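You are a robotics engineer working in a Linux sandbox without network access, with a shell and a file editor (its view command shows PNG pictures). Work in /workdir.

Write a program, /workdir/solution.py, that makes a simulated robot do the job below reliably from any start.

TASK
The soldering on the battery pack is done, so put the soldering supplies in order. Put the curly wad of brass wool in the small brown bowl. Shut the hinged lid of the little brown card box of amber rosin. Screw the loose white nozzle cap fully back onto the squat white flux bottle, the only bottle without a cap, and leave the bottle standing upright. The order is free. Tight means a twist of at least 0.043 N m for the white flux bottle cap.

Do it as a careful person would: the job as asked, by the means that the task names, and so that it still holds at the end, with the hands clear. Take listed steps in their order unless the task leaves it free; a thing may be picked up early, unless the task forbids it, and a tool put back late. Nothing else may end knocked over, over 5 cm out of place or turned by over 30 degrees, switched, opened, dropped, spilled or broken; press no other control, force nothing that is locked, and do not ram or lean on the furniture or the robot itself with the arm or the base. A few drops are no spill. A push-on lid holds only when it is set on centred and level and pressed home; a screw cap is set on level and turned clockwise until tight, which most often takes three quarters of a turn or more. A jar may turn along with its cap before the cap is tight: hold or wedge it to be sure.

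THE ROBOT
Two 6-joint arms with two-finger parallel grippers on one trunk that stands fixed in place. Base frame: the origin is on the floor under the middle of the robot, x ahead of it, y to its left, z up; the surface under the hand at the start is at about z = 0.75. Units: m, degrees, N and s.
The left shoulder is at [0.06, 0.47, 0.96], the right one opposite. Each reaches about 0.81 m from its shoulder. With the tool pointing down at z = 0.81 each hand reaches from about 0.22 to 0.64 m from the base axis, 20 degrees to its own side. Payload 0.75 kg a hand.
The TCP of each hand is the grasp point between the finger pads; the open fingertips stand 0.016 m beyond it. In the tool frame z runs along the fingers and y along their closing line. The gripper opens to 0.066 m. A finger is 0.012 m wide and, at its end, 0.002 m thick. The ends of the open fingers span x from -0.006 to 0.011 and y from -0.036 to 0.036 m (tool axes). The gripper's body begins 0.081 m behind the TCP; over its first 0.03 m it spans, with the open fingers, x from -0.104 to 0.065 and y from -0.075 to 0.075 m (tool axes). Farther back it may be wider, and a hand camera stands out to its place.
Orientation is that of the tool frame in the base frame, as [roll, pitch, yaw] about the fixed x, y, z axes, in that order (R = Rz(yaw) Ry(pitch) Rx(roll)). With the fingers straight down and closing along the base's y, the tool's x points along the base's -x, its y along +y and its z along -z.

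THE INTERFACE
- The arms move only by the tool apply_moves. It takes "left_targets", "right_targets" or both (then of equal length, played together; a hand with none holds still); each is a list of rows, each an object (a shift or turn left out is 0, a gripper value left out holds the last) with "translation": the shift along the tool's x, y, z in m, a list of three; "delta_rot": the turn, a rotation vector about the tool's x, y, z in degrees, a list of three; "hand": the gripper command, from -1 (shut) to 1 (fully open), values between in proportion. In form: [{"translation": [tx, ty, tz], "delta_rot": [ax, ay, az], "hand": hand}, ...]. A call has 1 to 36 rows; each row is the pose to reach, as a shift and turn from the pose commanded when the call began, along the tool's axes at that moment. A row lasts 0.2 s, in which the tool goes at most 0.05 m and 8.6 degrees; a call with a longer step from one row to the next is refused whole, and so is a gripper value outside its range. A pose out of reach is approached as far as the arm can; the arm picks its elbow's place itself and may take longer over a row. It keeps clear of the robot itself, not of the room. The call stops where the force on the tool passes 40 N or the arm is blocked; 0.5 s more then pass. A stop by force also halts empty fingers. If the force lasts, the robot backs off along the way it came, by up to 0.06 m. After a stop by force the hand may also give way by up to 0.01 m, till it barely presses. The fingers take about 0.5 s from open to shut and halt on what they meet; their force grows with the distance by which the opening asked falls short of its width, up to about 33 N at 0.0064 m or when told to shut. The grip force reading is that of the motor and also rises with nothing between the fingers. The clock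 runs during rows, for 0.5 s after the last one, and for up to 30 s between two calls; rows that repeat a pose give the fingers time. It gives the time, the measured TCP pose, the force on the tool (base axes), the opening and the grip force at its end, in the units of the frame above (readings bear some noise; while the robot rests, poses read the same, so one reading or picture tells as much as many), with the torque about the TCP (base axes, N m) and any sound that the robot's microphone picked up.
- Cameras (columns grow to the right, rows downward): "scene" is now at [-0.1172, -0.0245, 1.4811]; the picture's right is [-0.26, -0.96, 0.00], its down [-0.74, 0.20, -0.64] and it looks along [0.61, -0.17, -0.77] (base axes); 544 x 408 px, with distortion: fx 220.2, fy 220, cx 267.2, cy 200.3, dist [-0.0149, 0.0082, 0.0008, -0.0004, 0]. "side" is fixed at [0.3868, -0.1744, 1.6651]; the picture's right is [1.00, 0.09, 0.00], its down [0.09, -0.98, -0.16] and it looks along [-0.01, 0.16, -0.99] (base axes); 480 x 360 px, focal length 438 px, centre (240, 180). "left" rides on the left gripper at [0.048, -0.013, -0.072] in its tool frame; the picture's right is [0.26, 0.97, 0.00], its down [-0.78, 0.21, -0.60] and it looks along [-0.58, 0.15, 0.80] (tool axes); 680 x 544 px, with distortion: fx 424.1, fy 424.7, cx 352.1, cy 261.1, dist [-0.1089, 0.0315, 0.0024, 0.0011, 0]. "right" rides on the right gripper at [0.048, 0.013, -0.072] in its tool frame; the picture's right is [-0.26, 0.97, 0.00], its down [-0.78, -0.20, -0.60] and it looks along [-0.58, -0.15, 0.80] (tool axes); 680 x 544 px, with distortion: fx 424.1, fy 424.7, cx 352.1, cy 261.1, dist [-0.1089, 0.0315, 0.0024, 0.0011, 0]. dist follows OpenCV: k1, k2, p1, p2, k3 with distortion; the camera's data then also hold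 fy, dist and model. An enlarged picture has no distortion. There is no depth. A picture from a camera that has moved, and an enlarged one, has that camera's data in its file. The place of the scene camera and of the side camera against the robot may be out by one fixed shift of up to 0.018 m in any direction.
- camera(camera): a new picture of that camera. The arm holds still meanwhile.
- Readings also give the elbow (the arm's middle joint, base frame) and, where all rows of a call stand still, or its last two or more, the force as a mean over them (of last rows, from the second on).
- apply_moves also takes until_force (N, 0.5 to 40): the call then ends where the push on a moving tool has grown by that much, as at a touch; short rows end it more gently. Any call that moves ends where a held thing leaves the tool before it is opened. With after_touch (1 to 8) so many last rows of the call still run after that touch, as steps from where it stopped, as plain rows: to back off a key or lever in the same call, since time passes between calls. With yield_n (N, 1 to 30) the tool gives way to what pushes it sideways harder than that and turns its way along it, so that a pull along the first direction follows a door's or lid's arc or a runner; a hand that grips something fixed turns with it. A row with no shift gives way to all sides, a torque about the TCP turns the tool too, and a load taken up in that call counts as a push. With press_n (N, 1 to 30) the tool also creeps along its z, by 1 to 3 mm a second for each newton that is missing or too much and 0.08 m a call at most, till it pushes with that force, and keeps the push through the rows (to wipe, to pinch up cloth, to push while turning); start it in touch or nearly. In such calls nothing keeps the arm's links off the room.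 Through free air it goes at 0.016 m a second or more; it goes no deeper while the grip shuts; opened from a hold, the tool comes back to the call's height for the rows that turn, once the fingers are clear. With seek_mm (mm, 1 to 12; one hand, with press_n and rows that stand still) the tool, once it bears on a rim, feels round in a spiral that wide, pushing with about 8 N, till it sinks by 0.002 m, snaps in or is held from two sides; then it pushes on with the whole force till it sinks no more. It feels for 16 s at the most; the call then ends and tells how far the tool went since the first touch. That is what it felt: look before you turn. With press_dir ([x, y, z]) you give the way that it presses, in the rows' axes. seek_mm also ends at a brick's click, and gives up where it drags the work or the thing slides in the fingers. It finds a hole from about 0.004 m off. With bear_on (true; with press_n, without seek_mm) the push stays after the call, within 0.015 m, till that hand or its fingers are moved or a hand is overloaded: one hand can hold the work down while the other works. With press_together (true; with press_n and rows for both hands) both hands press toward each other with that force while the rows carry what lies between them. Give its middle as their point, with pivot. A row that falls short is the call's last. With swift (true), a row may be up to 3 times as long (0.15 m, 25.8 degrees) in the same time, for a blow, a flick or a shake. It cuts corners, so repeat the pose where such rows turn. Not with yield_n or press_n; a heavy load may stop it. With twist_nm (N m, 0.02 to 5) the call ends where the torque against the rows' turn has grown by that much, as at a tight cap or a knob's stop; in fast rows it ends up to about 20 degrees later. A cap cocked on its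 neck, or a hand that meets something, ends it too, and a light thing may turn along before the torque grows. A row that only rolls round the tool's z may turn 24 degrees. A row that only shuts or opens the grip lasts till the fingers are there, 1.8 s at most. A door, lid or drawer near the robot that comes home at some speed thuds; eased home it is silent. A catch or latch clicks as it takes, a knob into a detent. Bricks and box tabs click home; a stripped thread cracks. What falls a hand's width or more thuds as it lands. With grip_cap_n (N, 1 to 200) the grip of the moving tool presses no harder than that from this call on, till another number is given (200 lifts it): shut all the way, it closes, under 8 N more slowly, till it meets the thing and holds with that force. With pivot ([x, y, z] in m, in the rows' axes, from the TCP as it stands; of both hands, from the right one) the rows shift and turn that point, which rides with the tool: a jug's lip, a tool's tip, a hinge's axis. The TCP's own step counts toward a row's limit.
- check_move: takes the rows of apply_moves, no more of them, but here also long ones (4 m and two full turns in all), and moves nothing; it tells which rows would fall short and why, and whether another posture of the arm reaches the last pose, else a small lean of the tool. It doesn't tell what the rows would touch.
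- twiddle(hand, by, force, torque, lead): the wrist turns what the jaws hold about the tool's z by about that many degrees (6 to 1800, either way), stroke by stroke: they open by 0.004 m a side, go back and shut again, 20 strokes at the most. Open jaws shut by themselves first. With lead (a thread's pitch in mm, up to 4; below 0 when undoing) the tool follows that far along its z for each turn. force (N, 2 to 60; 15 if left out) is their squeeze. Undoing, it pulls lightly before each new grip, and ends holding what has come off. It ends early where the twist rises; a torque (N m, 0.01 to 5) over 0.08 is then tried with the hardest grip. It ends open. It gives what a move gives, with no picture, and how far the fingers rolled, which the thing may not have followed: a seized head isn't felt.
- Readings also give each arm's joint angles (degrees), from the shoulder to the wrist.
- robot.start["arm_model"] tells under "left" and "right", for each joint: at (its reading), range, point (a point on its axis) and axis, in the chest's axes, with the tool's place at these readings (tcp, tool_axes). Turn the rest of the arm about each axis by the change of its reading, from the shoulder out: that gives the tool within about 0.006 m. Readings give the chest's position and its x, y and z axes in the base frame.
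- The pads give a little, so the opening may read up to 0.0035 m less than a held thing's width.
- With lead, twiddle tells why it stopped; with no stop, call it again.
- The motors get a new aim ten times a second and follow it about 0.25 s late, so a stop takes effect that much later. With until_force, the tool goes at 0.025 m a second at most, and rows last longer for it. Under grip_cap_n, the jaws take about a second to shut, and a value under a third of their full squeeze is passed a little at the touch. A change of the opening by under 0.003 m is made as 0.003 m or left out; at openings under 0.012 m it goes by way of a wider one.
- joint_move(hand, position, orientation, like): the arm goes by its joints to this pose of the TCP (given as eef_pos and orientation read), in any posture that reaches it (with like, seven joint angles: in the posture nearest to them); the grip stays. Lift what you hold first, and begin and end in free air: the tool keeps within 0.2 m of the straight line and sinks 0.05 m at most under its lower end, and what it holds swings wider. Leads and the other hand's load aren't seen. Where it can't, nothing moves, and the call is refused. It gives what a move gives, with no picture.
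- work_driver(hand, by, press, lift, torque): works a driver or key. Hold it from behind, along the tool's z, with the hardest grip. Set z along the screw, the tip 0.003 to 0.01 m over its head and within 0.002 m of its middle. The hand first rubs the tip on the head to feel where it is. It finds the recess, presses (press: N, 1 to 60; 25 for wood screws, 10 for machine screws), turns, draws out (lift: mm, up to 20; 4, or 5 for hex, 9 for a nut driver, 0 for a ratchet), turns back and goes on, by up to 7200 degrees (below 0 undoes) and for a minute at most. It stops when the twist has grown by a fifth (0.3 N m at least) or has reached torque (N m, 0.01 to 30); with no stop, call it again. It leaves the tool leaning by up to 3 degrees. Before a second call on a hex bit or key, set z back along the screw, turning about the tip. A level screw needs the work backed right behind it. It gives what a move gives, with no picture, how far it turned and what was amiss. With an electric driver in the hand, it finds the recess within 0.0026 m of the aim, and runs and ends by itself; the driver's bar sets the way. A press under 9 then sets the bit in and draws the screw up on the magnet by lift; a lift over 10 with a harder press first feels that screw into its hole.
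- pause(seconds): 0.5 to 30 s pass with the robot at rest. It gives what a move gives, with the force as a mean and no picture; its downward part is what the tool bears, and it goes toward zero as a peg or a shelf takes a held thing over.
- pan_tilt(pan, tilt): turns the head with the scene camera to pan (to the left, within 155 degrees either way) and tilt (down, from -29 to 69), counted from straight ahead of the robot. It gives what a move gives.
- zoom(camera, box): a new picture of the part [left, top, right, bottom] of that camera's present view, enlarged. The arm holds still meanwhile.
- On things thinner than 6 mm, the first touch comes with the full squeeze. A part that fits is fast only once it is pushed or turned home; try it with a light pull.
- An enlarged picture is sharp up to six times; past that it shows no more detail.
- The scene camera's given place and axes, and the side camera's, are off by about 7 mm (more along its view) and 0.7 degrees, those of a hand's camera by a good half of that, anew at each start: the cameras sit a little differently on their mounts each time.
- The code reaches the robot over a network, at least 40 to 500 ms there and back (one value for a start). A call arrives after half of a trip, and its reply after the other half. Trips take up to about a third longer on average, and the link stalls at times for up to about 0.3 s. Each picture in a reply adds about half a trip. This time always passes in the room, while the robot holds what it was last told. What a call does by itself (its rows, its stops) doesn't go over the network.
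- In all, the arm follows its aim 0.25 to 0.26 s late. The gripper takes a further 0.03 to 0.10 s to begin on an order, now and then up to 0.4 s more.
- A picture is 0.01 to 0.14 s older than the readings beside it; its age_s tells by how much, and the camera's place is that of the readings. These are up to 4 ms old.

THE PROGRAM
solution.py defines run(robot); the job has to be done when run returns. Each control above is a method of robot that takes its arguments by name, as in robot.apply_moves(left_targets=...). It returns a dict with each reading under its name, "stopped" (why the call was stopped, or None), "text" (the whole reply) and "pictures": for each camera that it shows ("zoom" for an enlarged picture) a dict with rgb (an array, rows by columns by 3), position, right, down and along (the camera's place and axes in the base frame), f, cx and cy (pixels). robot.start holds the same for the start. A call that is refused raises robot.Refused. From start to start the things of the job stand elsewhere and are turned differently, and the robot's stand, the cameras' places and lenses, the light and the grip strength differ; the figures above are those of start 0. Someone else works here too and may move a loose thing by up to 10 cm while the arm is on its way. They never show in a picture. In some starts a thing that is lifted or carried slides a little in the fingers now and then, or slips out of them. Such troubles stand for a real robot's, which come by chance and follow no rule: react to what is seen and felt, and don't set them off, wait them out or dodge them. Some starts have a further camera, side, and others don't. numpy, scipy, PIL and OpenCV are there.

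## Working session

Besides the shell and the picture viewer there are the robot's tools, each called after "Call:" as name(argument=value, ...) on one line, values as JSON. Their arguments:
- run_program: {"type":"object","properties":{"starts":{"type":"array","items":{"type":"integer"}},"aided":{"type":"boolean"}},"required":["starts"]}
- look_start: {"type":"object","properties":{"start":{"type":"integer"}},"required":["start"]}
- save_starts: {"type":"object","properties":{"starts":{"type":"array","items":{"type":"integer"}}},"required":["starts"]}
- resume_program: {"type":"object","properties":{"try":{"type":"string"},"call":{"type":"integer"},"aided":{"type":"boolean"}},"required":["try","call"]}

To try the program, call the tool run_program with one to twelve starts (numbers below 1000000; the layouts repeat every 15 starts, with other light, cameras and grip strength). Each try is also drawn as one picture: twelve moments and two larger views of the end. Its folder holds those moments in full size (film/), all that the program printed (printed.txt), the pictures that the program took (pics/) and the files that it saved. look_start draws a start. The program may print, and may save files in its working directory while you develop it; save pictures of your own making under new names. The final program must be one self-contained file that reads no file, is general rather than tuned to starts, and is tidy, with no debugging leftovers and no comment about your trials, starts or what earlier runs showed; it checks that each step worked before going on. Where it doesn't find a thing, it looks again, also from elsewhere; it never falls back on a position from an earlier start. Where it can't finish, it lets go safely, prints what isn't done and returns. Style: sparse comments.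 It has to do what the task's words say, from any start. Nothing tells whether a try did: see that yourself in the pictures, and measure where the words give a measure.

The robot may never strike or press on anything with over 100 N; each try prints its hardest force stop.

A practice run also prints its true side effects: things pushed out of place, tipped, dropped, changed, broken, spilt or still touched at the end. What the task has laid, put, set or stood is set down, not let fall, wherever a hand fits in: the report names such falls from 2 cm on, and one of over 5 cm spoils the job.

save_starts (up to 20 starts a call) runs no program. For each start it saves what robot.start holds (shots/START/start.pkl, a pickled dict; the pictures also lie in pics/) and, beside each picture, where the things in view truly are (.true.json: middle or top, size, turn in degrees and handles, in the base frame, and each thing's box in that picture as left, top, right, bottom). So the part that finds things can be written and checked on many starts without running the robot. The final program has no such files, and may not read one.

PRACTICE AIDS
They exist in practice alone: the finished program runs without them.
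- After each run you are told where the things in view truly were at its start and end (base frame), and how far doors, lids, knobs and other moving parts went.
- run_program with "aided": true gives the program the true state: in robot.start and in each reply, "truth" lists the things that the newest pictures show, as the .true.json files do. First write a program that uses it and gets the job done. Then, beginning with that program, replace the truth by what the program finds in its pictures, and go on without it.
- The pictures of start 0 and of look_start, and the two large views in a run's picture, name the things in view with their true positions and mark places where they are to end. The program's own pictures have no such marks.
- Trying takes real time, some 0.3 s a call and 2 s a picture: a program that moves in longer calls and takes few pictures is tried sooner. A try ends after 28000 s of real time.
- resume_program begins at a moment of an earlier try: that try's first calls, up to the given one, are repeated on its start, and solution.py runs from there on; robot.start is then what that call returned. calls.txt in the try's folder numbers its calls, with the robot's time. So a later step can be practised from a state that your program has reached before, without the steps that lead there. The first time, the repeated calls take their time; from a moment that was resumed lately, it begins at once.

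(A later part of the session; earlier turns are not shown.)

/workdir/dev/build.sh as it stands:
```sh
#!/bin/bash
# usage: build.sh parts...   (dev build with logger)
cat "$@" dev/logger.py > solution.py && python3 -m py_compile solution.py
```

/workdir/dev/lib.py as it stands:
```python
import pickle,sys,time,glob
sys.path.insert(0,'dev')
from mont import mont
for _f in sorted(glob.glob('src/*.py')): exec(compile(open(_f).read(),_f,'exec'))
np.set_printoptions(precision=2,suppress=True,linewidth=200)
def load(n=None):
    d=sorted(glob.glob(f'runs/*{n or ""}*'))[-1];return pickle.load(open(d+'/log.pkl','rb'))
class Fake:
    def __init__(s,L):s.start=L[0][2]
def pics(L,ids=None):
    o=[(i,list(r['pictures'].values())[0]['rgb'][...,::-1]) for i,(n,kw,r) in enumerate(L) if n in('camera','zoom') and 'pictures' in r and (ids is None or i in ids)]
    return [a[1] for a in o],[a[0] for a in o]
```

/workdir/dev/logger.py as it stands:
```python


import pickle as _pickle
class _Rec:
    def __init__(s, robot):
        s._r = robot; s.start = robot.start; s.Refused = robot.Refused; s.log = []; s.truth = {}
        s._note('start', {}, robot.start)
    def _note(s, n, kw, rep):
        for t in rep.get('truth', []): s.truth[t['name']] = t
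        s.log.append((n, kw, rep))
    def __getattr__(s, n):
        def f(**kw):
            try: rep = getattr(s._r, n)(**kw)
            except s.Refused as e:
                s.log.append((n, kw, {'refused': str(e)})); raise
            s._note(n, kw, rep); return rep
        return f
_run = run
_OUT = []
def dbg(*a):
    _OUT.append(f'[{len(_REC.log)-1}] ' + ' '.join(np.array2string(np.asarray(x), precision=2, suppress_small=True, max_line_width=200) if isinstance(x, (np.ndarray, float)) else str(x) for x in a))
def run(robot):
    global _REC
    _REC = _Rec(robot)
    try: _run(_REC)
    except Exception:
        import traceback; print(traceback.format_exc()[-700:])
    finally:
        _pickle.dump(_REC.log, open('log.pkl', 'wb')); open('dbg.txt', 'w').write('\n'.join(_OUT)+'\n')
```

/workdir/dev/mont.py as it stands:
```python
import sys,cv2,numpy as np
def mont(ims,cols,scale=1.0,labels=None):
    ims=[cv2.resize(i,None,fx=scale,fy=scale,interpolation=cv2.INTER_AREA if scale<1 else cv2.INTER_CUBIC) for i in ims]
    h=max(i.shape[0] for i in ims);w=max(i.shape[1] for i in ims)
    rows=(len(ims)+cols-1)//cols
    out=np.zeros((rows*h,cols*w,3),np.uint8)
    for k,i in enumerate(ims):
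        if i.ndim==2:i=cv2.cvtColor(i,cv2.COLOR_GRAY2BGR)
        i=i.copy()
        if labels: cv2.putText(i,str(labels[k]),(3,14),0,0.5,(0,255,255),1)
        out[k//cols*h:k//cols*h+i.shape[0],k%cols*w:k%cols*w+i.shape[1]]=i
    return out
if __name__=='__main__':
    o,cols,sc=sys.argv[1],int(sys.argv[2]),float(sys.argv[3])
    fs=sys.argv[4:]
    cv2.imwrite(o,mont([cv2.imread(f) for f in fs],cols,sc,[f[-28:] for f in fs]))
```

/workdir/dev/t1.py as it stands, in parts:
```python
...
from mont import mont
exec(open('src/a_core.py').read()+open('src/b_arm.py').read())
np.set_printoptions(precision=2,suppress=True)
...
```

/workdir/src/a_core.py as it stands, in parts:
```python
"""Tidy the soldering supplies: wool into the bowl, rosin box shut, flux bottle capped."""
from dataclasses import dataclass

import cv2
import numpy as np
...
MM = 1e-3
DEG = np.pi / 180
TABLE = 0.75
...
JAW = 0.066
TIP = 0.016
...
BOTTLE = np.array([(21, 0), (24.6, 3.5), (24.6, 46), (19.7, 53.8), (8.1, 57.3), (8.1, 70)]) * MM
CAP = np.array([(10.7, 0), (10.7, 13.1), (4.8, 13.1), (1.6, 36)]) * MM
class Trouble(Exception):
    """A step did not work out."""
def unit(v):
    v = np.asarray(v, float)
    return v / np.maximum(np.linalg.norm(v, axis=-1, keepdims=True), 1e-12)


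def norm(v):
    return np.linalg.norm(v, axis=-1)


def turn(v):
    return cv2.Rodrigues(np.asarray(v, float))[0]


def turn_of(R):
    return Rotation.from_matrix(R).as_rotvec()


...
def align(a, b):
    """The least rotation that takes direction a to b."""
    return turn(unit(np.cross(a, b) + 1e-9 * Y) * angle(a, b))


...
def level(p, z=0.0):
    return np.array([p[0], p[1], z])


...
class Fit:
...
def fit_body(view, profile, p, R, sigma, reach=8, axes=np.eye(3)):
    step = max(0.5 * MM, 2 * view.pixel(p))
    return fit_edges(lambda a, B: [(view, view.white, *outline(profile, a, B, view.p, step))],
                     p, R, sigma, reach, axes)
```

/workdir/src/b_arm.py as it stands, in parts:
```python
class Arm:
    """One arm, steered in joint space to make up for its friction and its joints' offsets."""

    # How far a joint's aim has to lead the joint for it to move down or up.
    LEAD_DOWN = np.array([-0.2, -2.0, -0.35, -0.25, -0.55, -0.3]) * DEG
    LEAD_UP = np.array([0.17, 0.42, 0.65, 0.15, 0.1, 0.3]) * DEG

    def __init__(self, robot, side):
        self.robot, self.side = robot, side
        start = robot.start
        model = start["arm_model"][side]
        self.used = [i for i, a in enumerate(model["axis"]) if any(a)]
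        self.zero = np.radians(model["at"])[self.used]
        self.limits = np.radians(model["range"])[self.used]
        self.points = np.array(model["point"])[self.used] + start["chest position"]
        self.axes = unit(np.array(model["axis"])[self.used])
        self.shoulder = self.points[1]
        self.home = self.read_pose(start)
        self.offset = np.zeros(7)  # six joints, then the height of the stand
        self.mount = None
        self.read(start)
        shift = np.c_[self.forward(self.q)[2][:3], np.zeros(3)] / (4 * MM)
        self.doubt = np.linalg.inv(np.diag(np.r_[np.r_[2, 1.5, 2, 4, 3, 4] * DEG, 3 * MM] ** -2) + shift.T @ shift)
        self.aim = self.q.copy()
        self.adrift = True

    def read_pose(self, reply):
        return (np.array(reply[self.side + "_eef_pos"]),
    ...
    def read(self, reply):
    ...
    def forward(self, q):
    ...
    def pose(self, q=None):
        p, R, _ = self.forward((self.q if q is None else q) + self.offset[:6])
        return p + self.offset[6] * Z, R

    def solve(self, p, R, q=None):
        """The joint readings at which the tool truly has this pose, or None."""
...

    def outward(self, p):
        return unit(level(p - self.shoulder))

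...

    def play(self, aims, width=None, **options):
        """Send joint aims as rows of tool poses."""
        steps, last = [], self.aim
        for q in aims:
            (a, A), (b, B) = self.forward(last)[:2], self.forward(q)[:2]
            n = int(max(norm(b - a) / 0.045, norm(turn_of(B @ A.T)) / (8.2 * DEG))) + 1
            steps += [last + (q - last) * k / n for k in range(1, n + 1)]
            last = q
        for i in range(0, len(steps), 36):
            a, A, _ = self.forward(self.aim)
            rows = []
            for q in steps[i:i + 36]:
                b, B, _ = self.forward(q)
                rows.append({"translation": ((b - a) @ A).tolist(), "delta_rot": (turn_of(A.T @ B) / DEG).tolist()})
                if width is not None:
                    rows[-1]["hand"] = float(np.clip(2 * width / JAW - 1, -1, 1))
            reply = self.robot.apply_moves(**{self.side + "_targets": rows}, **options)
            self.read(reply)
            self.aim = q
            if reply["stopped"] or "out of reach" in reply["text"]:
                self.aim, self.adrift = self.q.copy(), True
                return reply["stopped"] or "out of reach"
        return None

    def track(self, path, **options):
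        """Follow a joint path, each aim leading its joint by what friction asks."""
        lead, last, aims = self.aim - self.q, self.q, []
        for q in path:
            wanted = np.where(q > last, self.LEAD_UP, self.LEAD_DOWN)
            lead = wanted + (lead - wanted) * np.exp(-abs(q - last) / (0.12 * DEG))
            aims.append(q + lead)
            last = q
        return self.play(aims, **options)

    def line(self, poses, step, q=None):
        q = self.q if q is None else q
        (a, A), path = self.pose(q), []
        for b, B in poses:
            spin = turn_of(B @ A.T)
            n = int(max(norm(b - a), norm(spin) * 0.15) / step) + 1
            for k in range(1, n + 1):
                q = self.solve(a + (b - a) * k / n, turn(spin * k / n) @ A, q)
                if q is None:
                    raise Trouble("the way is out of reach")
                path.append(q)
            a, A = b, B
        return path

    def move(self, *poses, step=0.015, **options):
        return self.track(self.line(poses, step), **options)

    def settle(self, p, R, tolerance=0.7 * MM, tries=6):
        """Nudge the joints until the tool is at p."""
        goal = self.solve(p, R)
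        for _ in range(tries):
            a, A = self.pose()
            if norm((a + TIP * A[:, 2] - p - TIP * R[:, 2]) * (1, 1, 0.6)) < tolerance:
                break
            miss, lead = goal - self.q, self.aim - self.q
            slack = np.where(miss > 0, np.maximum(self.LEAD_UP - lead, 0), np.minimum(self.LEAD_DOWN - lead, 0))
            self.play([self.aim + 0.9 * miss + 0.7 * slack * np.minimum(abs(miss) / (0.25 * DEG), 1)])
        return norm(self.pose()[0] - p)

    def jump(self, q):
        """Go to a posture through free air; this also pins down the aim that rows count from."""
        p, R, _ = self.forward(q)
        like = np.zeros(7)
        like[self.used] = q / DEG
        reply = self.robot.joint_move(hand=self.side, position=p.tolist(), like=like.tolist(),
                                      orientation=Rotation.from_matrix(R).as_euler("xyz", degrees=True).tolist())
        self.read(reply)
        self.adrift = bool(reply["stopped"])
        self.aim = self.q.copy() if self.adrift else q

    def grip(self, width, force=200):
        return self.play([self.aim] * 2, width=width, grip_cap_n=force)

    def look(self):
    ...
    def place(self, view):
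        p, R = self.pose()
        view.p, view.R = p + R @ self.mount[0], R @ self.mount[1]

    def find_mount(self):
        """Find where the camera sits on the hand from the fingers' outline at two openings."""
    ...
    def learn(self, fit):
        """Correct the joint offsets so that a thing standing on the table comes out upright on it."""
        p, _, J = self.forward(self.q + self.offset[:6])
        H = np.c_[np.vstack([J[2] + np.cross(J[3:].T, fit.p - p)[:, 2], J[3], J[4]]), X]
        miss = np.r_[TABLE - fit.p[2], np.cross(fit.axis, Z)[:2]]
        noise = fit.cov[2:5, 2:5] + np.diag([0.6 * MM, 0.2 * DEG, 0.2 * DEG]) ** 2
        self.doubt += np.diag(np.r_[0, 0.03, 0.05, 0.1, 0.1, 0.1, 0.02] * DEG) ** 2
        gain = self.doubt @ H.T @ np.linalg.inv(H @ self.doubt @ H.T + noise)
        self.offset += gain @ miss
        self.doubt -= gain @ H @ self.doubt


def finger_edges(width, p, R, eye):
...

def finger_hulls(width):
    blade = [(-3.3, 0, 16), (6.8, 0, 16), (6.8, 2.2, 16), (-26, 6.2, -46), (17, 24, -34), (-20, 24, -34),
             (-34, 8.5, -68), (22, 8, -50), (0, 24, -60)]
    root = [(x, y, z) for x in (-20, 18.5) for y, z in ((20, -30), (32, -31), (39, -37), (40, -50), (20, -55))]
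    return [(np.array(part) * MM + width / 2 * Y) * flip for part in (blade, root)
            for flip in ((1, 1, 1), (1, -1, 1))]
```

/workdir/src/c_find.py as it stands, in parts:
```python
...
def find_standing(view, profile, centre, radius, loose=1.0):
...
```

```bash
cd /workdir; cat > dev/id2.py <<'E'
exec(open('dev/lib.py').read())
L=load('007_start0');D=pickle.load(open('runs/007_start0/D.pkl','rb'))
arm=Arm(Fake(L),'right')
n=len(L)-len(D)
for i in range(len(D)):
    r=L[i+n][2]
    if D[i][0]==2 or (D[i][0]=='mv' and i>10):
        q=np.radians(r['right_joint angles'])[arm.used];p=arm.forward(q)[0];pa=arm.forward(D[i][1])[0]
        print(D[i][0],np.degrees(D[i][1])[[1,2,4]],np.degrees(q),(np.array(r['right_eef_pos'])-p)/MM,r['right_ft_force'],[l[:80] for l in r['text'].split('\n') if not l.startswith(('t:','left_','right_','chest','head','right joints'))])
E
python3 dev/id2.py
```

```text
mv [32.14 69.02 76.96] [42.2 35.1 68.6  0.  77.5 -0.4] [-0.1   0.24  0.02] [18.0, 15.7, -0.6] []
mv [41.61 55.47 83.11] [39.9 41.8 56.6 -0.1 82.7 -0.1] [-0.22 -0.07  0.17] [-17.7, -14.3, -2.6] []
mv [54.62 20.78 89.79] [40.  55.3 21.1  0.1 89.8  0.4] [-0.2   0.03  0.04] [-9.6, -8.2, -0.6] []
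mv [48.12 41.2  73.8 ] [40.  51.6 40.3  0.  74.9 -0.2] [ 0.2  -0.06  0.55] [26.2, 20.9, 0.2] []
mv [51.62 30.31 83.17] [40.1 51.9 31.4  0.1 82.9  0.2] [0.24 0.08 0.45] [-24.2, -20.0, -5.2] []
mv [48.12 41.2  73.8 ] [40.1 51.3 41.   0.  74.4 -0.3] [-0.05  0.02  0.14] [25.9, 22.8, 0.8] []
mv [39.06 58.01 66.05] [42.  42.  57.9 -0.1 66.5  0.3] [0.16 0.11 0.13] [21.7, 17.9, -0.3] []
mv [50.54 40.2  74.45] [39.8 50.7 41.5  0.1 74.2 -0.3] [-0.26  0.63  0.54] [-21.6, -19.0, -2.4] []
mv [55.53 34.44 59.57] [40.  56.1 35.  -0.1 59.8 -0.1] [-0.25  0.24  0.72] [1.5, 0.4, 4.1] []
mv [57.66 22.63 69.9 ] [40.  59.3 21.3  0.1 71.1 -0.1] [-0.53  0.73  0.65] [-13.6, -11.3, -1.2] []
mv [53.11 35.44 59.57] [39.9 56.6 34.9  0.1 60.3 -0.2] [-0.65  0.53  0.08] [27.5, 23.8, -0.7] []
mv [42.97 54.68 50.47] [41.8 46.1 54.6 -0.3 50.7  0.3] [-0.47  0.14 -0.23] [22.0, 18.9, -1.5] []
mv [55.53 34.44 60.22] [39.9 55.4 36.6  0.  59.2 -0.3] [-0.39  0.72  1.  ] [-24.7, -18.6, -2.7] []
mv [41.97 57.75 80.82] [39.9 42.2 57.8  0.1 80.9  0. ] [-0.26  0.29  0.06] [3.3, 2.3, 6.1] []
2 [41.97 57.6  80.82] [39.8 42.6 58.1  0.1 80.9  0.1] [ 0.05  0.19 -0.27] [-10.9, -10.8, -1.2] []
2 [41.97 57.45 80.82] [39.9 42.7 58.1  0.  80.9  0.2] [-0.17  0.42  0.76] [-6.3, -6.1, -0.3] []
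2 [41.97 57.3  80.82] [39.9 42.7 58.   0.  80.9  0.2] [-0.12  0.53  0.76] [-14.4, -13.3, -3.0] []
2 [41.97 57.15 80.82] [39.9 42.7 57.6  0.  81.   0.2] [-0.61  0.52  0.53] [-16.5, -13.5, -2.0] []
2 [41.97 57.   80.82] [39.9 42.7 57.4  0.  81.2  0.2] [-0.15  0.6   0.6 ] [-17.0, -13.8, -2.7] []
2 [41.97 56.85 80.82] [39.9 42.7 57.6  0.  80.5  0.2] [-0.45  0.4   0.26] [5.0, 3.6, 2.5] []
2 [41.97 56.7  80.82] [39.9 42.7 57.3  0.  80.9  0.2] [-0.59  0.34  0.01] [-15.9, -12.7, -2.5] []
2 [41.97 56.55 80.82] [39.9 42.7 57.1  0.  80.7  0.2] [-0.4   0.63 -0.2 ] [7.8, 5.2, 3.8] []
2 [41.97 56.4  80.82] [39.9 42.7 57.2  0.  80.6  0.2] [-0.43  0.69  0.11] [7.8, 5.6, 3.4] []
2 [41.97 56.25 80.82] [39.9 42.7 57.1  0.  80.7  0.2] [-0.5   0.63 -0.4 ] [-14.0, -11.0, -4.1] []
2 [41.97 56.1  80.82] [39.9 42.7 57.   0.  80.8  0.2] [-0.67  0.48 -0.42] [-14.6, -12.0, -4.1] []
2 [41.97 55.95 80.82] [39.9 42.7 57.   0.  80.7  0.2] [-0.54  0.55 -0.22] [-11.6, -10.5, -2.6] []
2 [41.97 55.8  80.82] [39.9 42.7 56.8  0.  80.7  0.2] [-0.61  0.69 -0.15] [-14.4, -11.8, -3.6] []
2 [41.97 55.65 80.82] [39.9 42.7 56.6  0.  80.7  0.2] [-0.68  0.54 -0.08] [1.8, 0.6, 2.6] []
2 [41.97 55.8  80.82] [39.9 42.8 56.6  0.  80.7  0.2] [-0.38  0.81  0.77] [3.9, 2.8, 2.5] []
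2 [41.97 55.95 80.82] [39.9 42.8 56.9  0.1 80.6  0.2] [-0.13  0.66  0.82] [-11.3, -9.0, -2.3] []
2 [41.97 56.1  80.82] [39.9 42.8 56.9  0.1 80.6  0.2] [-0.33  0.56  0.62] [8.5, 7.5, 4.5] []
2 [41.97 56.25 80.82] [39.9 42.8 56.9  0.1 80.6  0.2] [-0.43  0.46  0.42] [8.2, 6.6, 3.4] []
2 [41.97 56.4  80.82] [39.9 42.8 57.   0.1 80.6  0.2] [0.01 0.64 0.63] [6.5, 5.1, 1.9] []
2 [41.97 56.55 80.82] [39.9 42.8 57.2  0.1 80.6  0.2] [-0.12  0.91  0.76] [7.9, 7.5, 4.6] []
2 [41.97 56.7  80.82] [39.9 42.8 57.3  0.1 80.6  0.2] [-0.18  0.59  0.67] [6.9, 6.4, 3.4] []
2 [41.97 56.85 80.82] [39.9 42.8 57.6  0.1 80.5  0.2] [-0.43  0.62  0.5 ] [9.1, 8.3, 4.2] []
2 [41.97 57.   80.82] [39.9 42.8 57.7  0.1 80.5  0.2] [-0.39  0.7   0.61] [-3.6, -3.6, 0.1] []
2 [41.97 57.15 80.82] [39.9 42.8 57.7  0.1 80.5  0.2] [-0.39  0.7   0.61] [2.1, 1.7, 2.0] []
2 [41.97 57.3  80.82] [39.9 42.8 57.7  0.1 80.9  0.2] [-0.52  0.4   0.28] [-10.9, -9.8, -1.4] []
2 [41.97 57.45 80.82] [39.9 42.8 57.7  0.1 80.9  0.2] [-0.52  0.4   0.28] [-3.5, -2.9, 1.2] []
2 [41.97 57.6  80.82] [39.9 42.8 58.1  0.1 80.7  0.2] [-0.39  0.39  0.22] [7.3, 6.5, 4.0] []
2 [41.97 57.75 80.82] [39.9 42.8 58.2  0.1 80.7  0.2] [-0.24  0.58  0.52] [7.7, 6.5, 2.6] []
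```

```bash
cd /workdir
python3 - <<'E'
import re
s=open('src/b_arm.py').read()
a=s.index('    # How far a joint');b=s.index('    def __init__')
s=s[:a]+'''    # A joint rests while its aim is within DRAG of its angle plus SAG; it lands within SCATTER.
    SAG = np.array([0, -1.65, -0.4, 0, -0.1, 0]) * DEG
    DRAG = np.array([0.17, 1.27, 0.58, 0.2, 0.33, 0.2]) * DEG
    SCATTER = np.array([0.05, 0.15, 0.2, 0.15, 0.2, 0.15]) * DEG

'''+s[b:]
a=s.index('    def outward');b=s.index('    def play')
s=s[:a]+'''    def posture(self, p, R):
        """Like solve, but from afar: elbow up, wrist bent forward."""
        u = self.outward(p - 0.2 * R[:, 2])
        q = np.r_[np.arctan2(u[1], u[0]), np.radians([35, 80, 0, 50, 0])]
        B = self.pose(q)[1]
        q[5] = turn_of(B.T @ align(R[:, 2], B[:, 2]) @ R)[2]
        q = self.solve(p, R, q)
        if q is not None and q[4] + self.offset[4] < 0:
            q = self.solve(p, R, q + (0, 0, 0, np.pi, -2 * (q[4] + self.offset[4]), np.pi))
        if q is None:
            raise Trouble("a pose is out of reach")
        return (q + np.pi) % (2 * np.pi) - np.pi

    def outward(self, p):
        return unit(level(p - self.shoulder))

    def facing(self, p, tilt=0, swing=0, roll=0):
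        """Fingers down over p, leaning outward by tilt degrees, the camera on the near side at no roll."""
        u = turn(swing * DEG * Z) @ self.outward(p)
        side = np.cross(Z, u)
        return turn(-tilt * DEG * side) @ np.column_stack([-u, side, -Z]) @ turn(roll * DEG * Z)

'''+s[b:]
a=s.index('    def track');b=s.index('    def line')
s=s[:a]+'''    def lead(self, step):
        return self.SAG + self.DRAG * np.tanh(step / (0.05 * DEG))

    def track(self, path, **options):
        """Follow a joint path, each aim leading its joint by what friction asks."""
        return self.play(path + self.lead(np.diff([self.q, *path], axis=0)), **options)

'''+s[b:]
a=s.index('    def settle');b=s.index('    def jump')
s=s[:a]+'''    def settle(self, p, R, tolerance=1.0 * MM, tries=8):
        """Nudge as few joints as will do until the fingertips are where this pose has them."""
        weight = np.r_[1, 1, 0.4, np.r_[0.3, 0.3, 0.1] * MM / DEG]
        extra = np.zeros(6)
        for left in range(tries, -1, -1):
            a, A = self.pose()
            miss = np.r_[p + TIP * R[:, 2] - a - TIP * A[:, 2], turn_of(R @ A.T)] * weight
            if norm(miss) < tolerance or not left:
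                return norm(miss)
            J = self.forward(self.q + self.offset[:6])[2]
            J[:3] += np.cross(J[3:].T, TIP * A[:, 2]).T
            J *= weight[:, None]
            options = []
            for used in list(product((0, 1), repeat=6))[1:]:
                step = np.linalg.lstsq(J * used, miss, rcond=None)[0]
                options.append((norm(miss - J @ step) ** 2 + 0.5 * ((J * used * self.SCATTER) ** 2).sum(), step))
            step = min(options, key=lambda o: o[0])[1]
            goal, moving = self.q + step, abs(step) > 1e-6
            self.play([goal + self.lead(step) + extra])
            extra += 0.4 * moving * np.clip(goal - self.q, -0.3 * DEG, 0.3 * DEG)

'''+s[b:]
s=s.replace('''        return self.play([self.aim] * 2, width=width, grip_cap_n=force)''','''        return self.play([self.q + self.SAG], width=width, grip_cap_n=force)''')
s=s.replace("def finger_hulls(width):",'''def hand_points(width):
    """Points over the outside of the fingers, then over the camera and the gripper's body."""
    edges = [((-3.3, 0, 16), (-22, 5, -34)), ((6.8, 0, 16), (17, 5, -34)), ((-3.3, 2.2, 16), (-20, 24, -34)),
             ((6.8, 2.2, 16), (17, 24, -34)), ((2, 2.2, 16), (0, 24, -34)), ((-20, 39, -35), (18, 39, -35))]
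    finger = np.vstack([np.linspace(a, b, 8) for a, b in edges]) * MM + width / 2 * Y
    body = [*product((30, 48, 65), (-5, 13, 31), (-58,)), *product((-20, 20), range(-75, 76, 25), (-81,)),
            *product(range(-114, -30, 20), (-26, 0, 26), (-90,))]
    return np.vstack([finger, finger * (1, -1, 1)]), np.array(body) * MM


def finger_hulls(width):''')
open('src/b_arm.py','w').write(s)
s=open('src/a_core.py').read()
s=s.replace("from dataclasses import dataclass\n","from dataclasses import dataclass\nfrom itertools import product\n")
open('src/a_core.py','w').write(s)
E
python3 - <<'E'
import json,glob,numpy as np
for s in range(15):
    T={}
    for f in glob.glob(f'/workdir/shots/{s}/pics/*.true.json'):
        d=json.load(open(f))
        for t in (d if isinstance(d,list) else d.get('things',d)): T[t['name']]=t
    print(s,*[(n.split()[-1],T[n]['centre'][:2],T[n].get('yaw')) for n in('brass wool wad','brown scrap bowl','white flux bottle','white flux bottle cap','rosin box lid') if n in T])
print(T['rosin box lid'],T.get('rosin box'),T['white flux bottle'],T['brass wool wad'])
E
```

```text
0 ('wad', [0.479, -0.039], 97.0) ('bowl', [0.516, -0.245], -114.0) ('bottle', [0.567, -0.031], 132.0) ('lid', [0.469, 0.07], None)
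1 ('wad', [0.482, -0.034], 9.0) ('bowl', [0.54, -0.311], 156.0) ('bottle', [0.555, -0.043], 172.0) ('lid', [0.469, 0.07], None)
2 ('wad', [0.434, -0.117], -90.0) ('bowl', [0.527, -0.325], 69.0) ('bottle', [0.516, -0.092], 15.0) ('lid', [0.469, 0.02], None)
3 ('wad', [0.469, -0.04], -77.0) ('bowl', [0.565, -0.246], -45.0) ('bottle', [0.557, -0.043], 173.0) ('lid', [0.469, 0.07], None)
4 ('wad', [0.443, -0.08], -76.0) ('bowl', [0.564, -0.208], -129.0) ('bottle', [0.543, -0.048], 158.0) ('lid', [0.469, 0.07], None)
5 ('wad', [0.445, -0.048], -156.0) ('bowl', [0.568, -0.283], -91.0) ('bottle', [0.527, -0.054], 88.0) ('lid', [0.469, 0.07], None)
6 ('wad', [0.518, -0.029], -110.0) ('bowl', [0.563, -0.26], 160.0) ('bottle', [0.603, -0.054], 94.0) ('lid', [0.519, 0.07], None)
7 ('wad', [0.444, -0.084], -108.0) ('bowl', [0.504, -0.295], 176.0) ('bottle', [0.542, -0.06], -68.0) ('lid', [0.469, 0.07], None)
8 ('wad', [0.477, -0.113], 171.0) ('bowl', [0.537, -0.269], -55.0) ('bottle', [0.524, -0.025], 163.0) ('lid', [0.469, 0.07], None)
9 ('wad', [0.493, -0.053], -61.0) ('bowl', [0.613, -0.234], -13.0) ('bottle', [0.576, -0.028], -95.0) ('lid', [0.519, 0.07], None)
10 ('wad', [0.476, 0.005], 93.0) ('bowl', [0.51, -0.202], -75.0) ('bottle', [0.567, 0.015], -143.0) ('lid', [0.469, 0.12], None)
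11 ('wad', [0.502, -0.107], -178.0) ('bowl', [0.549, -0.317], -85.0) ('bottle', [0.574, -0.044], -87.0) ('lid', [0.519, 0.07], None)
12 ('wad', [0.434, -0.117], -90.0) ('bowl', [0.546, -0.28], 163.0) ('bottle', [0.512, -0.072], -4.0) ('lid', [0.469, 0.02], None)
13 ('wad', [0.479, -0.089], 162.0) ('bowl', [0.569, -0.199], -89.0) ('bottle', [0.567, -0.058], 58.0) ('lid', [0.469, 0.07], None)
14 ('wad', [0.51, -0.103], 13.0) ('bowl', [0.549, -0.26], -4.0) ('bottle', [0.603, -0.043], 107.0) ('lid', [0.519, 0.07], None)
{'name': 'rosin box lid', 'centre': [0.519, 0.07, 0.779], 'handles': [[0.523, 0.07, 0.79]], 'moves': 'turns', 'axis': [0.0, 1.0, 0.0], 'pivot': [0.514, 0.07, 0.764], 'now': 110.0, 'shut_open': [0.0, 140.0], 'box': [249, 234, 306, 269]} None {'name': 'white flux bottle', 'centre': [0.603, -0.043, 0.785], 'size': [0.049, 0.048, 0.07], 'yaw': 107.0, 'tilt': 0, 'foot_top_z': [0.75, 0.82], 'box': [145, 273, 189, 340]} {'name': 'brass wool wad', 'centre': [0.51, -0.103, 0.758], 'size': [0.056, 0.067, 0.016], 'yaw': 13.0, 'tilt': 0, 'foot_top_z': [0.75, 0.766]}
```

```bash
cd /workdir; cat > src/d_job.py <<'E'


PAD = np.array([1.2, 0, 12.5]) * MM
# What the hand keeps off, as upright cylinders (radius, height).
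BULK = {"bottle": [(0.025, 0.055), (0.009, 0.07)], "cap": [(0.011, 0.014), (0.004, 0.036)],
        "bowl": [(0.046, 0.027)], "wool": [(0.035, 0.017)], "box": [(0.033, 0.042)]}
# Profile, height of the grip, opening before it.
BODIES = {"bottle": (BOTTLE, 0.036, JAW), "cap": (CAP, 0.007, 0.04)}


def short_of(value, bad, good):
    return max(0.0, (good - value) / (good - bad)) ** 2 + 20 * (value < bad)


class Job:
    def __init__(self, robot):
        self.robot = robot
        self.arm = Arm(robot, "right")
        self.at = {}

    def prepare(self):
        left, aside = Arm(self.robot, "left"), np.array([0.27, 0.27, 1.1])
        left.jump(left.posture(aside, left.facing(aside)))
        for waist in (8, 20, -4, 32):
            self.arm.jump(np.radians([waist, 40, 45, 0, 25, 0]))
            self.arm.find_mount()
            if self.arm.mount:
                return
        raise Trouble("the hand camera does not show the fingers")

    def gap(self, P, skip=()):
        gaps = [np.hypot(np.maximum(norm((P - p)[..., :2]) - r, 0), np.maximum(P[..., 2] - p[2] - h, 0)).min()
                for name, p in self.at.items() if name not in skip for r, h in BULK[name]]
        return min(gaps, default=1.0)

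    def strain(self, poses, width, skip=()):
        """How badly a chain of tool poses suits the arm and the things that stand about."""
        arm = self.arm
        if max(norm(p - 0.2 * R[:, 2] - arm.shoulder) for p, R in poses) > 0.6:
            return np.inf
        try:
            q = arm.posture(*poses[0])
            path = np.array([q, *arm.line(poses[1:], 0.04, q)])
        except Trouble:
            return np.inf
        poses = [arm.pose(q) for q in path]
        fingers, body = (np.vstack([P @ R.T + p for p, R in poses]) for P in hand_points(width))
        return (short_of(path[:, 2].min() / DEG, 32, 58) + short_of(path[:, 4].min() / DEG, 12, 28)
                + short_of(np.minimum(path - arm.limits[:, 0], arm.limits[:, 1] - path).min() / DEG, 5, 15)
                + short_of(self.gap(np.vstack([fingers, body]), skip), 0.003, 0.02)
                + short_of(body[:, 2].min() - TABLE, 0.015, 0.05))

    def best(self, options, width, skip=()):
        """The easiest of some (cost, poses) options."""
        least, choice = 20.0, None
        for cost, poses in sorted(options, key=lambda o: o[0]):
            if cost < least:
                cost += self.strain(poses, width, skip)
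                if cost < least:
                    least, choice = cost, poses
        if choice is None:
            raise Trouble("no free way to it")
        dbg('best', least, self.arm.posture(*choice[0]) / DEG)
        return choice

    def go(self, *poses, **options):
        stop = self.arm.move(*poses, **options)
        if stop:
            raise Trouble("the arm stopped: " + stop)

    def raised(self, p, R):
        rise = max(0.0, TABLE + 0.12 - (np.vstack(hand_points(JAW)) @ R.T + p)[:, 2].min())
        return p + rise * (Z - 0.2 * self.arm.outward(p)), R

    def travel(self, p, R, width=None):
        """Go to a pose over the top of everything."""
        arm = self.arm
        self.go(self.raised(*arm.pose()), step=0.02)
        if arm.adrift:
            a, A = arm.pose()
            arm.jump(arm.posture(*self.raised(a + 0.04 * Z - 0.02 * arm.outward(a), A)))
        q = arm.posture(*self.raised(p, R))
        across = np.linspace(arm.q, q, int(abs((q - arm.q) * (2, 2, 1.5, 1, 1, 1)).max() / (7 * DEG)) + 2)[1:]
        stop = arm.track([*across, *arm.line([(p, R)], 0.02, q)], width=width)
        if stop:
            raise Trouble("the arm stopped: " + stop)

    def watch(self, c, distance):
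        """Put the hand camera where it looks at c."""
        eye, options = self.arm.mount[0], []
        for tilt, back in product(range(0, 60, 10), (0, 0.05, 0.1)):
            R = self.arm.facing(c, tilt)
            p = c - R @ (eye + unit(np.array([0.008, 0, TIP]) - eye) * (distance + back))
            options.append((tilt / 100 + back * 5, [(p, R)]))
        self.travel(*self.best(options, JAW)[0], width=JAW)

    def sight(self, name, radius=0.03):
        """Look for the bottle or the cap near where it was seen last, and note where it stands."""
        arm, profile = self.arm, BODIES[name][0]
        view = arm.look()
        fit = find_standing(view, profile, self.at[name], radius, 2 if arm.taught else 6)
        if fit:
            arm.learn(fit_body(view, profile, fit.p, fit.R, [0.03] * 3 + [0.2, 0.2, 0.01], 5))
            seen = (fit.p - view.p) @ view.R
            arm.place(view)
            fit = fit_body(view, profile, level(view.p + view.R @ seen, TABLE), np.eye(3),
                           [0.02, 0.02, MM, 0.01, 0.01, 0.01], 8)
            dbg('sight', name, fit.p / MM, (fit.p - self.at[name]) / MM, fit.score, fit.shown, T(name))
            self.at[name] = level(fit.p, TABLE)
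        return fit

    def take(self, name, goal=None):
        """Grip the bottle or the cap so that it can be carried to goal, or else with the tool upright."""
        arm = self.arm
        profile, height, width = BODIES[name]
        above = (profile[-1, 1] - height + 0.015) * Z
        for _ in range(6):
            p, options = self.at[name], []
            if goal is None:
                for roll in range(-150, 151, 15):
                    R = arm.facing(p, roll=roll)
                    g = p + height * Z - R @ PAD
                    options.append((abs(abs(roll) - 90) / 300, [(g + above, R), (g, R)]))
            else:
                for tilt, swing, roll in product(range(0, 61, 6), range(-60, 61, 15), (0, 180)):
                    R, B = arm.facing(p, tilt, swing, roll), arm.facing(goal, tilt, 1.3 * swing, roll)
                    g, h = p + height * Z - R @ PAD, goal + height * Z - B @ PAD
                    options.append((tilt / 80 + abs(swing) / 300 + roll / 600, [(g + above, R), (g, R), (h, B)]))
            way = self.best(options, width, [name])
            R = way[0][1]
            reach = height * Z - R @ (PAD * (goal is not None, 1, 1))
            self.travel(*way[0], width=width)
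            for rise, slack in ((0.004, 0.015), (0, 0.005), (None, 0.003)):
                was = self.at[name]
                if not (self.sight(name) or self.sight(name, 0.13)):
                    raise Trouble(f"the {name} is not where it was")
                if norm(self.at[name] - was) > slack:
                    break
                if rise:
                    self.go((self.at[name] + reach + 0.6 * above, R), (self.at[name] + reach + rise * Z, R), step=0.008)
                elif rise == 0:
                    dbg('arrive', (arm.pose()[0] - self.at[name] - reach) / MM)
                    arm.settle(self.at[name] + reach, R, MM if name == "cap" else 2 * MM)
                    dbg('settled', (arm.pose()[0] - self.at[name] - reach) / MM)
            else:
                arm.grip(0, 14)
                if abs(arm.width - 2 * profile[1, 0]) > 0.005:
                    raise Trouble(f"the grip missed the {name}")
                a, A = arm.pose()
                self.hold = Fit((self.at[name] - a) @ A * (1, 0, 1), A.T)
                return way[-1][1]
        raise Trouble(f"the {name} does not stay put")

    def check_hold(self, name, view):
        """See how the thing sits in the fingers now."""
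        a, A = self.arm.pose()
        fit = fit_body(view, BODIES[name][0], a + A @ self.hold.p, A @ self.hold.R,
                       [0.003, 0.001, 0.003, 0.05, 0.1, 0.01], 15, A)
        dbg('hold', (fit.p - a) @ A / MM, fit.axis @ A / DEG, fit.score, T(name))
        if fit.score < 0.5:
            raise Trouble(f"the {name} has slipped")
        self.hold = Fit((fit.p - a) @ A, A.T @ fit.R)
        return fit

    def holding_at(self, p, R):
        """The tool pose near R that has the held thing upright with its foot at p."""
        R = align(R @ self.hold.axis, Z) @ R
        return p - R @ self.hold.p, R

    def bring(self, name, goal):
        arm = self.arm
        R = self.take(name, goal)
        a, A = arm.pose()
        p, profile = self.at[name], BODIES[name][0]
        lift = (0.015 if self.gap(np.linspace(p, goal, 30), [name]) > profile[1, 0] + 0.008 else 0.05) * Z
        self.go((a + lift, A), step=0.008)
        self.go(self.holding_at(goal + lift, R), self.holding_at(goal + 0.012 * Z, R))
        dbg('carried', (arm.pose()[0] - self.holding_at(goal + 0.012 * Z, R)[0]) / MM)
        self.check_hold(name, arm.look())
        self.go(self.holding_at(goal - 0.002 * Z, R), step=0.004)
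        st(arm, 'down')
        a, A = arm.pose()
        self.at[name] = level(a + A @ self.hold.p, TABLE)
        arm.grip(BODIES[name][2])
        self.go((a + (profile[-1, 1] - 0.005) * Z, A), step=0.01)
        if not self.sight(name):
            raise Trouble(f"the {name} does not stand where it was put")
E
sed -i 's/        self.adrift = True\n\n//' src/b_arm.py
python3 - <<'E'
s=open('/workdir/src/b_arm.py').read()
s=s.replace("        self.aim = self.q.copy()\n        self.adrift = True\n","        self.aim = self.q.copy()\n        self.adrift = True\n        self.taught = False\n")
s=s.replace("        self.doubt -= gain @ H @ self.doubt\n","        self.doubt -= gain @ H @ self.doubt\n        self.taught = True\n")
open('/workdir/src/b_arm.py','w').write(s)
E
cat > dev/x_common.py <<'E'

_N={'bottle':'white flux bottle','cap':'white flux bottle cap','wool':'brass wool wad','bowl':'brown scrap bowl','box':'rosin box','lid':'rosin box lid'}
def T(n): 
    t=_REC.truth.get(_N.get(n,n))
    return t and [t[k] for k in ('centre','yaw','tilt','now') if k in t]
def st(arm,tag):
    r=arm.reply;s=arm.side
    dbg(tag,'p',arm.pose()[0]/MM,'q5',arm.q[5]/DEG,'lead',(arm.aim-arm.q)/DEG,'F',r[s+'_ft_force'],'Mz',r[s+'_moment'][2],'w',str(r[s+'_grip_width']),r[s+'_gripper_force'],r['stopped'] or '',
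        *[l for l in r['text'].split('\n') if not l.startswith(('t:','left_','right_','chest','head','right joints'))])
def save(job):
    _pickle.dump(({k:v for k,v in job.arm.__dict__.items() if k not in('robot','reply')},{k:(v.__dict__ if isinstance(v,Fit) else v) for k,v in job.__dict__.items() if k not in('robot','arm')}),open(f'state{len(_REC.log)-1}.pkl','wb'));dbg('saved')
def restore(robot):
    import base64
    a,j=_pickle.loads(base64.b64decode(_STATE));job=Job.__new__(Job);job.arm=Arm.__new__(Arm);job.arm.__dict__.update(a);job.robot=job.arm.robot=robot
    job.__dict__.update({k:(Fit(**v) if isinstance(v,dict) and 'support' in v else v) for k,v in j.items()});job.arm.read(robot.start if 'right_eef_pos' in robot.start else robot.pause(seconds=.5));return job
E
cat > dev/state.sh <<'E'
#!/bin/bash
echo "_STATE='$(base64 -w0 $1)'" > dev/state.py
E
chmod +x dev/state.sh
cat > dev/e5.py <<'E'
def run(robot):
    job=Job(robot);arm=job.arm;job.prepare()
    for n in('bottle','wool','bowl'):job.at[n]=level(T(n)[0],TABLE)
    job.at['box']=level(T('lid')[0],TABLE)-.015*X
    job.watch(job.at['bottle']-.04*Y,.28);job.sight('bottle',.1);job.at['cap']=job.at['bottle'];job.sight('cap',.16)
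    job.bring('bottle',np.array([.425,-.095,.75]))
    job.bring('cap',np.array([.485,-.165,.75]))
    job.take('cap');a,A=arm.pose()
    job.go((a+.02*Z,A),step=.008);job.check_hold('cap',arm.look())
    b=job.at['bottle']
    for roll in(20,-70,-160):
        R=arm.facing(b,roll=roll);p=b+.082*Z-R@job.hold.p
        if roll==20: job.travel(p,R)
        else: job.go((p,R),step=.02)
        job.sight('bottle');job.check_hold('cap',arm.look());st(arm,'over')
    save(job)
    b=job.at['bottle'];p,R=job.holding_at(b+.073*Z,R)
    job.go((p+.001*Z,R),step=.003);dbg('arrive',(arm.pose()[0]-p)/MM)
    dbg(arm.settle(p,R,.7*MM)/MM,(arm.pose()[0]-p)/MM)
    for k in range(6):
        job.go((p-(k+1)*.004*Z,R),step=.002);dbg('err',(arm.pose()[0]-p)/MM);st(arm,'press');job.check_hold('cap',arm.look());dbg(T('bottle'))
    save(job)
E
dev/build.sh src/*.py dev/x_common.py dev/e5.py
```

```text
(no output)
```

Call:
run_program(starts=[0], aided=true)

```text
start 0: the program ran to its end; ended at 60 s after 48 calls; force stops 0; side effects: flux bottle/cap is still touched; picture: runs/008_start0/film.png
truly, at the start (base frame, m): brass wool wad middle [0.479, -0.039, 0.758], turned 97.0 degrees; brown scrap bowl middle [0.516, -0.245, 0.764], turned -114.0 degrees; rosin box lid middle [0.469, 0.07, 0.779], turned to 110.0 degrees (shut 0.0, open 140.0); white flux bottle middle [0.567, -0.031, 0.785], turned 132.0 degrees; red balance wire middle [0.281, 0.131, 0.798]; white balance wire middle [0.272, 0.115, 0.797]; yellow balance wire middle [0.278, 0.14, 0.795]; red power lead middle [0.225, 0.112, 0.79]; bare battery pack middle [0.297, 0.124, 0.773], turned -106.0 degrees; work lamp head middle [0.512, 0.243, 0.919], turned to -0.0 degrees (shut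 -35.0, open 35.0); grey power lead middle [0.359, 0.191, 0.779]; iron switch middle [0.304, -0.115, 0.773], turned to -12.0 degrees (shut -12.0, open 12.0); solder wire middle [0.413, 0.192, 0.78]; combination pliers middle [0.352, -0.251, 0.758], turned -90.0 degrees; soldering iron middle [0.328, -0.067, 0.76], turned -118.0 degrees; pliers handle middle [0.324, -0.273, 0.758], turned to 0.0 degrees (shut 0.0, open 32.0)
truly, at the end (base frame, m): brass wool wad middle [0.479, -0.039, 0.758], turned 97.0 degrees; brown scrap bowl middle [0.516, -0.245, 0.764], turned -114.0 degrees; rosin box lid middle [0.469, 0.07, 0.779], turned to 110.0 degrees (shut 0.0, open 140.0); white flux bottle middle [0.426, -0.089, 0.785], turned 128.0 degrees; white flux bottle cap middle [0.488, -0.165, 0.768], turned -77.0 degrees; combination pliers middle [0.352, -0.251, 0.758], turned -90.0 degrees; soldering iron middle [0.328, -0.067, 0.76], turned -118.0 degrees; iron switch middle [0.304, -0.115, 0.773], turned to -12.0 degrees (shut -12.0, open 12.0); pliers handle middle [0.324, -0.273, 0.758], turned to 0.0 degrees (shut 0.0, open 32.0); rosin box middle [0.45, 0.07, 0.757], turned -90.0 degrees; glue gun trigger middle [0.694, -0.038, 0.763], turned to -0.0 degrees (shut 0.0, open 20.0); iron cord middle [0.331, -0.344, 0.683]; glue gun middle [0.693, -0.033, 0.763], turned -98.0 degrees; plywood slat middle [0.559, 0.094, 0.752], turned -90.0 degrees; mint pen cup middle [0.755, -0.195, 0.796], turned -90.0 degrees; red test probe middle [0.564, 0.093, 0.759], turned -94.0 degrees
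truly, parts that move: rosin box lid turns from 0 (shut) to 140 (open) degrees: 110 at the start, 110 to 110 on the way, 110 at the end; work lamp head turns from -35 (shut) to 35 (open) degrees: -0 at the start, -0 to -0 on the way, -0 at the end; iron switch turns from -12 (shut) to 12 (open) degrees: -12 at the start, -12 to -12 on the way, -12 at the end; pliers handle turns from 0 (shut) to 32 (open) degrees: 0 at the start, 0 to 0 on the way, 0 at the end; tweezers leg turns from 0 (shut) to 5 (open) degrees: -0 at the start, -0 to -0 on the way, -0 at the end; glue gun trigger turns from 0 (shut) to 20 (open) degrees: -0 at the start, -0 to -0 on the way, -0 at the end
Traceback (most recent call last):
  File "solution.py", line 739, in run
    try: _run(_REC)
         ~~~~^^^^^^
  File "solution.py", line 700, in run
    job.take('cap');a,A=arm.pose()
    ~~~~~~~~^^^^^^^
  File "solution.py", line 638, in take
    raise Trouble(f"the grip missed the {name}")
<run_path>.Trouble: the grip missed the cap
```

```bash
cd /workdir; cat $(ls -d runs/*|tail -1)/dbg.txt
```

```text
[6] best 0.1 [41.65 34.91 66.85 -0.63 68.28  3.52]
[9] sight bottle [564.88 -30.84 750.04] [-2.12  0.16  0.04] 1. 1. [[0.567, -0.031, 0.785], 132.0, 0]
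[10] sight cap [ 539.03 -114.54  749.81] [-25.85 -83.7   -0.19] 1. 1. [[0.54, -0.115, 0.768], -90.0, 0]
[10] best 0.84 [ 48.26  51.04  60.11 -38.63  39.32  61.28]
[13] sight bottle [565.   -32.84 750.05] [ 0.13 -2.    0.05] 1. 0.59 [[0.567, -0.031, 0.785], 132.0, 0]
[15] sight bottle [566.58 -32.19 750.09] [1.58 0.65 0.09] 0.73 1. [[0.567, -0.031, 0.785], 132.0, 0]
[15] arrive [-0.16  0.55  4.16]
[15] settled [-0.16  0.55  4.16]
[16] sight bottle [567.02 -31.91 750.05] [0.43 0.28 0.05] 0.73 1. [[0.567, -0.031, 0.785], 132.0, 0]
[19] carried [-0.4  -0.14  0.61]
[20] hold [28.97 -0.14 42.13] [-38.84   0.06 -42.12] 0.83 [[0.424, -0.094, 0.797], 128.0, 1]
[21] down p [418.36 -92.5  801.5 ] q5 110.21 lead [ 0.09 -0.21 -0.38 -0.83 -0.12  0.7 ] F [-4.7, -6.6, 5.0] Mz -0.27 w 0.0478 11.9 
[24] sight bottle [424.9  -89.59 749.99] [-0.62  1.63 -0.01] 0.8 0.4 [[0.426, -0.089, 0.785], 128.0, 0]
[24] best 0.42 [ 33.36  53.55  52.01  10.06  65.94 -51.79]
[27] sight cap [ 538.92 -113.35  749.84] [-0.1   1.19 -0.16] 1. 1. [[0.54, -0.115, 0.768], -90.0, 0]
[29] sight cap [ 538.98 -113.62  750.14] [ 0.05 -0.27  0.14] 0.99 1. [[0.54, -0.115, 0.768], -90.0, 0]
[29] arrive [-0.59 -1.48  2.3 ]
[30] settled [-0.33  0.53 -1.12]
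[31] sight cap [ 538.5  -113.79  749.84] [-0.48 -0.17 -0.16] 0.98 1. [[0.54, -0.115, 0.768], -90.0, 0]
[34] carried [-1.29  0.17 -4.69]
[35] hold [ 2.63 -0.16 18.57] [-11.75   0.05 -56.08] 0.74 [[0.485, -0.166, 0.775], -77.0, 0]
[36] down p [ 486.16 -165.25  768.95] q5 -71.27 lead [-0.1  -0.32 -0.43  0.23 -0.73 -0.13] F [-14.2, -7.4, 6.6] Mz 0.09 w 0.0203 11.6 
[39] sight cap [ 486.4  -163.53  749.88] [ 0.14  0.47 -0.12] 0.99 1. [[0.488, -0.165, 0.768], -77.0, 0]
[39] best 0. [ 35.69  43.53  70.65   0.35  65.03 -90.41]
[42] sight cap [ 485.12 -164.08  749.84] [-1.28 -0.55 -0.16] 1. 1. [[0.488, -0.165, 0.768], -77.0, 0]
[44] sight cap [ 484.98 -163.74  749.75] [-0.14  0.34 -0.25] 0.98 1. [[0.488, -0.165, 0.768], -77.0, 0]
[44] arrive [-0.33 -0.43  4.6 ]
[46] settled [ 0.57 -0.12  0.07]
[47] sight cap [ 484.88 -163.61  749.88] [-0.1   0.13 -0.12] 0.95 1. [[0.488, -0.165, 0.768], -77.0, 0]
```

```bash
cd /workdir; cat > dev/show.py <<'E'
exec(open('dev/lib.py').read())
L=load(sys.argv[1]);ids=[int(a) for a in sys.argv[4:]] or None
ims,ii=pics(L,ids);cv2.imwrite('view/a.png',mont(ims,int(sys.argv[2]),float(sys.argv[3]),ii))
E
python3 - <<'E'
exec(open('dev/lib.py').read())
L=load()
for i in (17,18,32,33,48):print(i,L[i][1].get('grip_cap_n'),L[i][2]['t']-L[i-1][2]['t'],L[i][2]['right_grip_width'],L[i][2]['right_gripper_force'])
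print(L[48][2]['text'])
E
python3 dev/show.py 008 4 0.5 13 15 20 24 31 35 42 47
```

```text
Traceback (most recent call last):
  File "<stdin>", line 3, in <module>
KeyError: 't'
```

View /workdir/view/a.png

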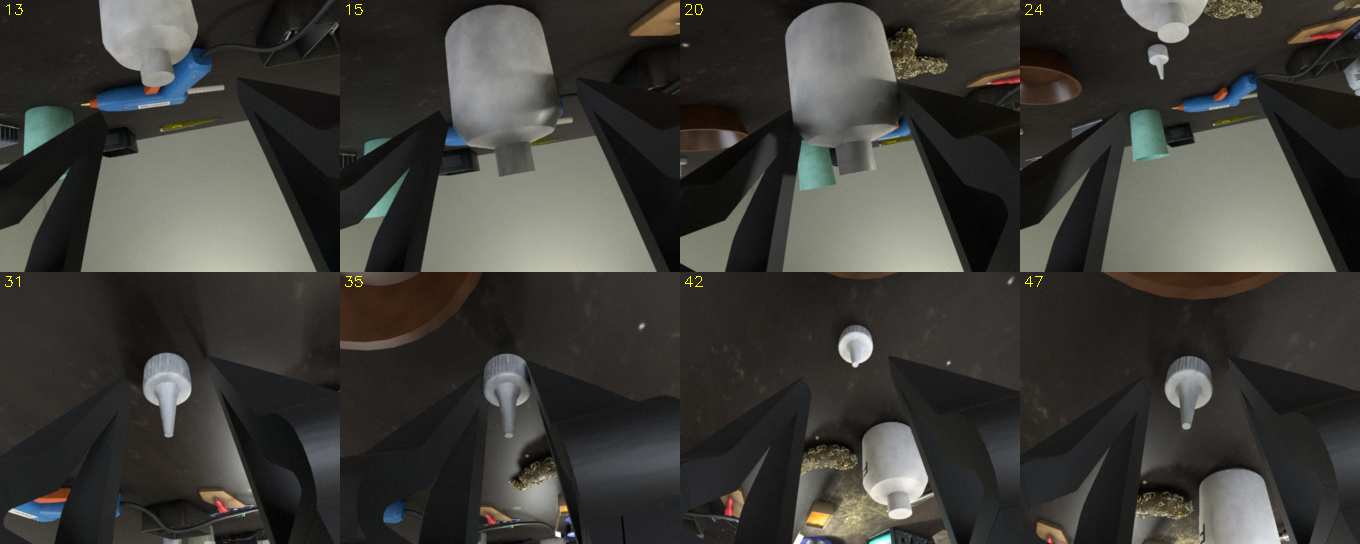

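```bash
cd /workdir; python3 - <<'E'
exec(open('dev/lib.py').read())
L=load()
for i in (17,18,32,33,48):print(i,L[i][1],L[i][2]['t'],L[i][2]['right_grip_width'],L[i][2]['right_gripper_force']) if i in(17,32,48) else print(i,L[i][2]['right_grip_width'])
E
tail -4 runs/008_start0/calls.txt
```

```text
17 {'right_targets': [{'translation': [-0.008340926494600482, 0.0003566453286630168, -0.007882954334692582], 'delta_rot': [-0.22193940220320682, -0.4321791135974294, 0.16900773176566278], 'hand': -1.0}], 'grip_cap_n': 14} 20.4 0.0478 12.4
18 0.0478
32 {'right_targets': [{'translation': [-0.004779440526328834, -0.0022804363051593616, -0.011078195684858867], 'delta_rot': [0.6637805280259239, -0.5787785201036191, -0.08465531850304271], 'hand': -1.0}], 'grip_cap_n': 14} 42.8 0.0205 12.0
33 0.0203
48 {'right_targets': [{'translation': [0.001764778577469634, -0.006706828767087098, -0.012854322450249887], 'delta_rot': [1.9698146192524308, 0.016757375934345863, 0.4748513031318555], 'hand': -1.0}], 'grip_cap_n': 14} 59.5 0.0283 0.0
45 57.7 s apply_moves
46 58.5 s apply_moves
47 58.6 s camera
48 59.5 s apply_moves
```

```bash
cd /workdir; python3 - <<'E'
s=open('/workdir/src/b_arm.py').read()
s=s.replace('''        return self.play([self.q + self.SAG], width=width, grip_cap_n=force)''','''        self.play([self.q + self.SAG])
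        return self.play([self.aim], width=width, grip_cap_n=force)''')
open('/workdir/src/b_arm.py','w').write(s)
s=open('/workdir/src/d_job.py').read()
s=s.replace("above = (profile[-1, 1] - height + 0.015) * Z","back = profile[-1, 1] - height + 0.02")
s=s.replace("(g + above, R)","(g - back * R[:, 2], R)").replace("+ reach + 0.6 * above, R), (self.at[name] + reach + rise * Z, R)","+ reach - 0.7 * back * R[:, 2], R), (self.at[name] + reach + rise * Z, R)")
s=s.replace("self.go((a + (profile[-1, 1] - 0.005) * Z, A), step=0.01)","self.go((a + profile[-1, 1] * unit(Z - 2 * A[:, 2]), A), step=0.01)")
open('/workdir/src/d_job.py','w').write(s)
E
dev/build.sh src/*.py dev/x_common.py dev/e5.py
```

```text
(no output)
```

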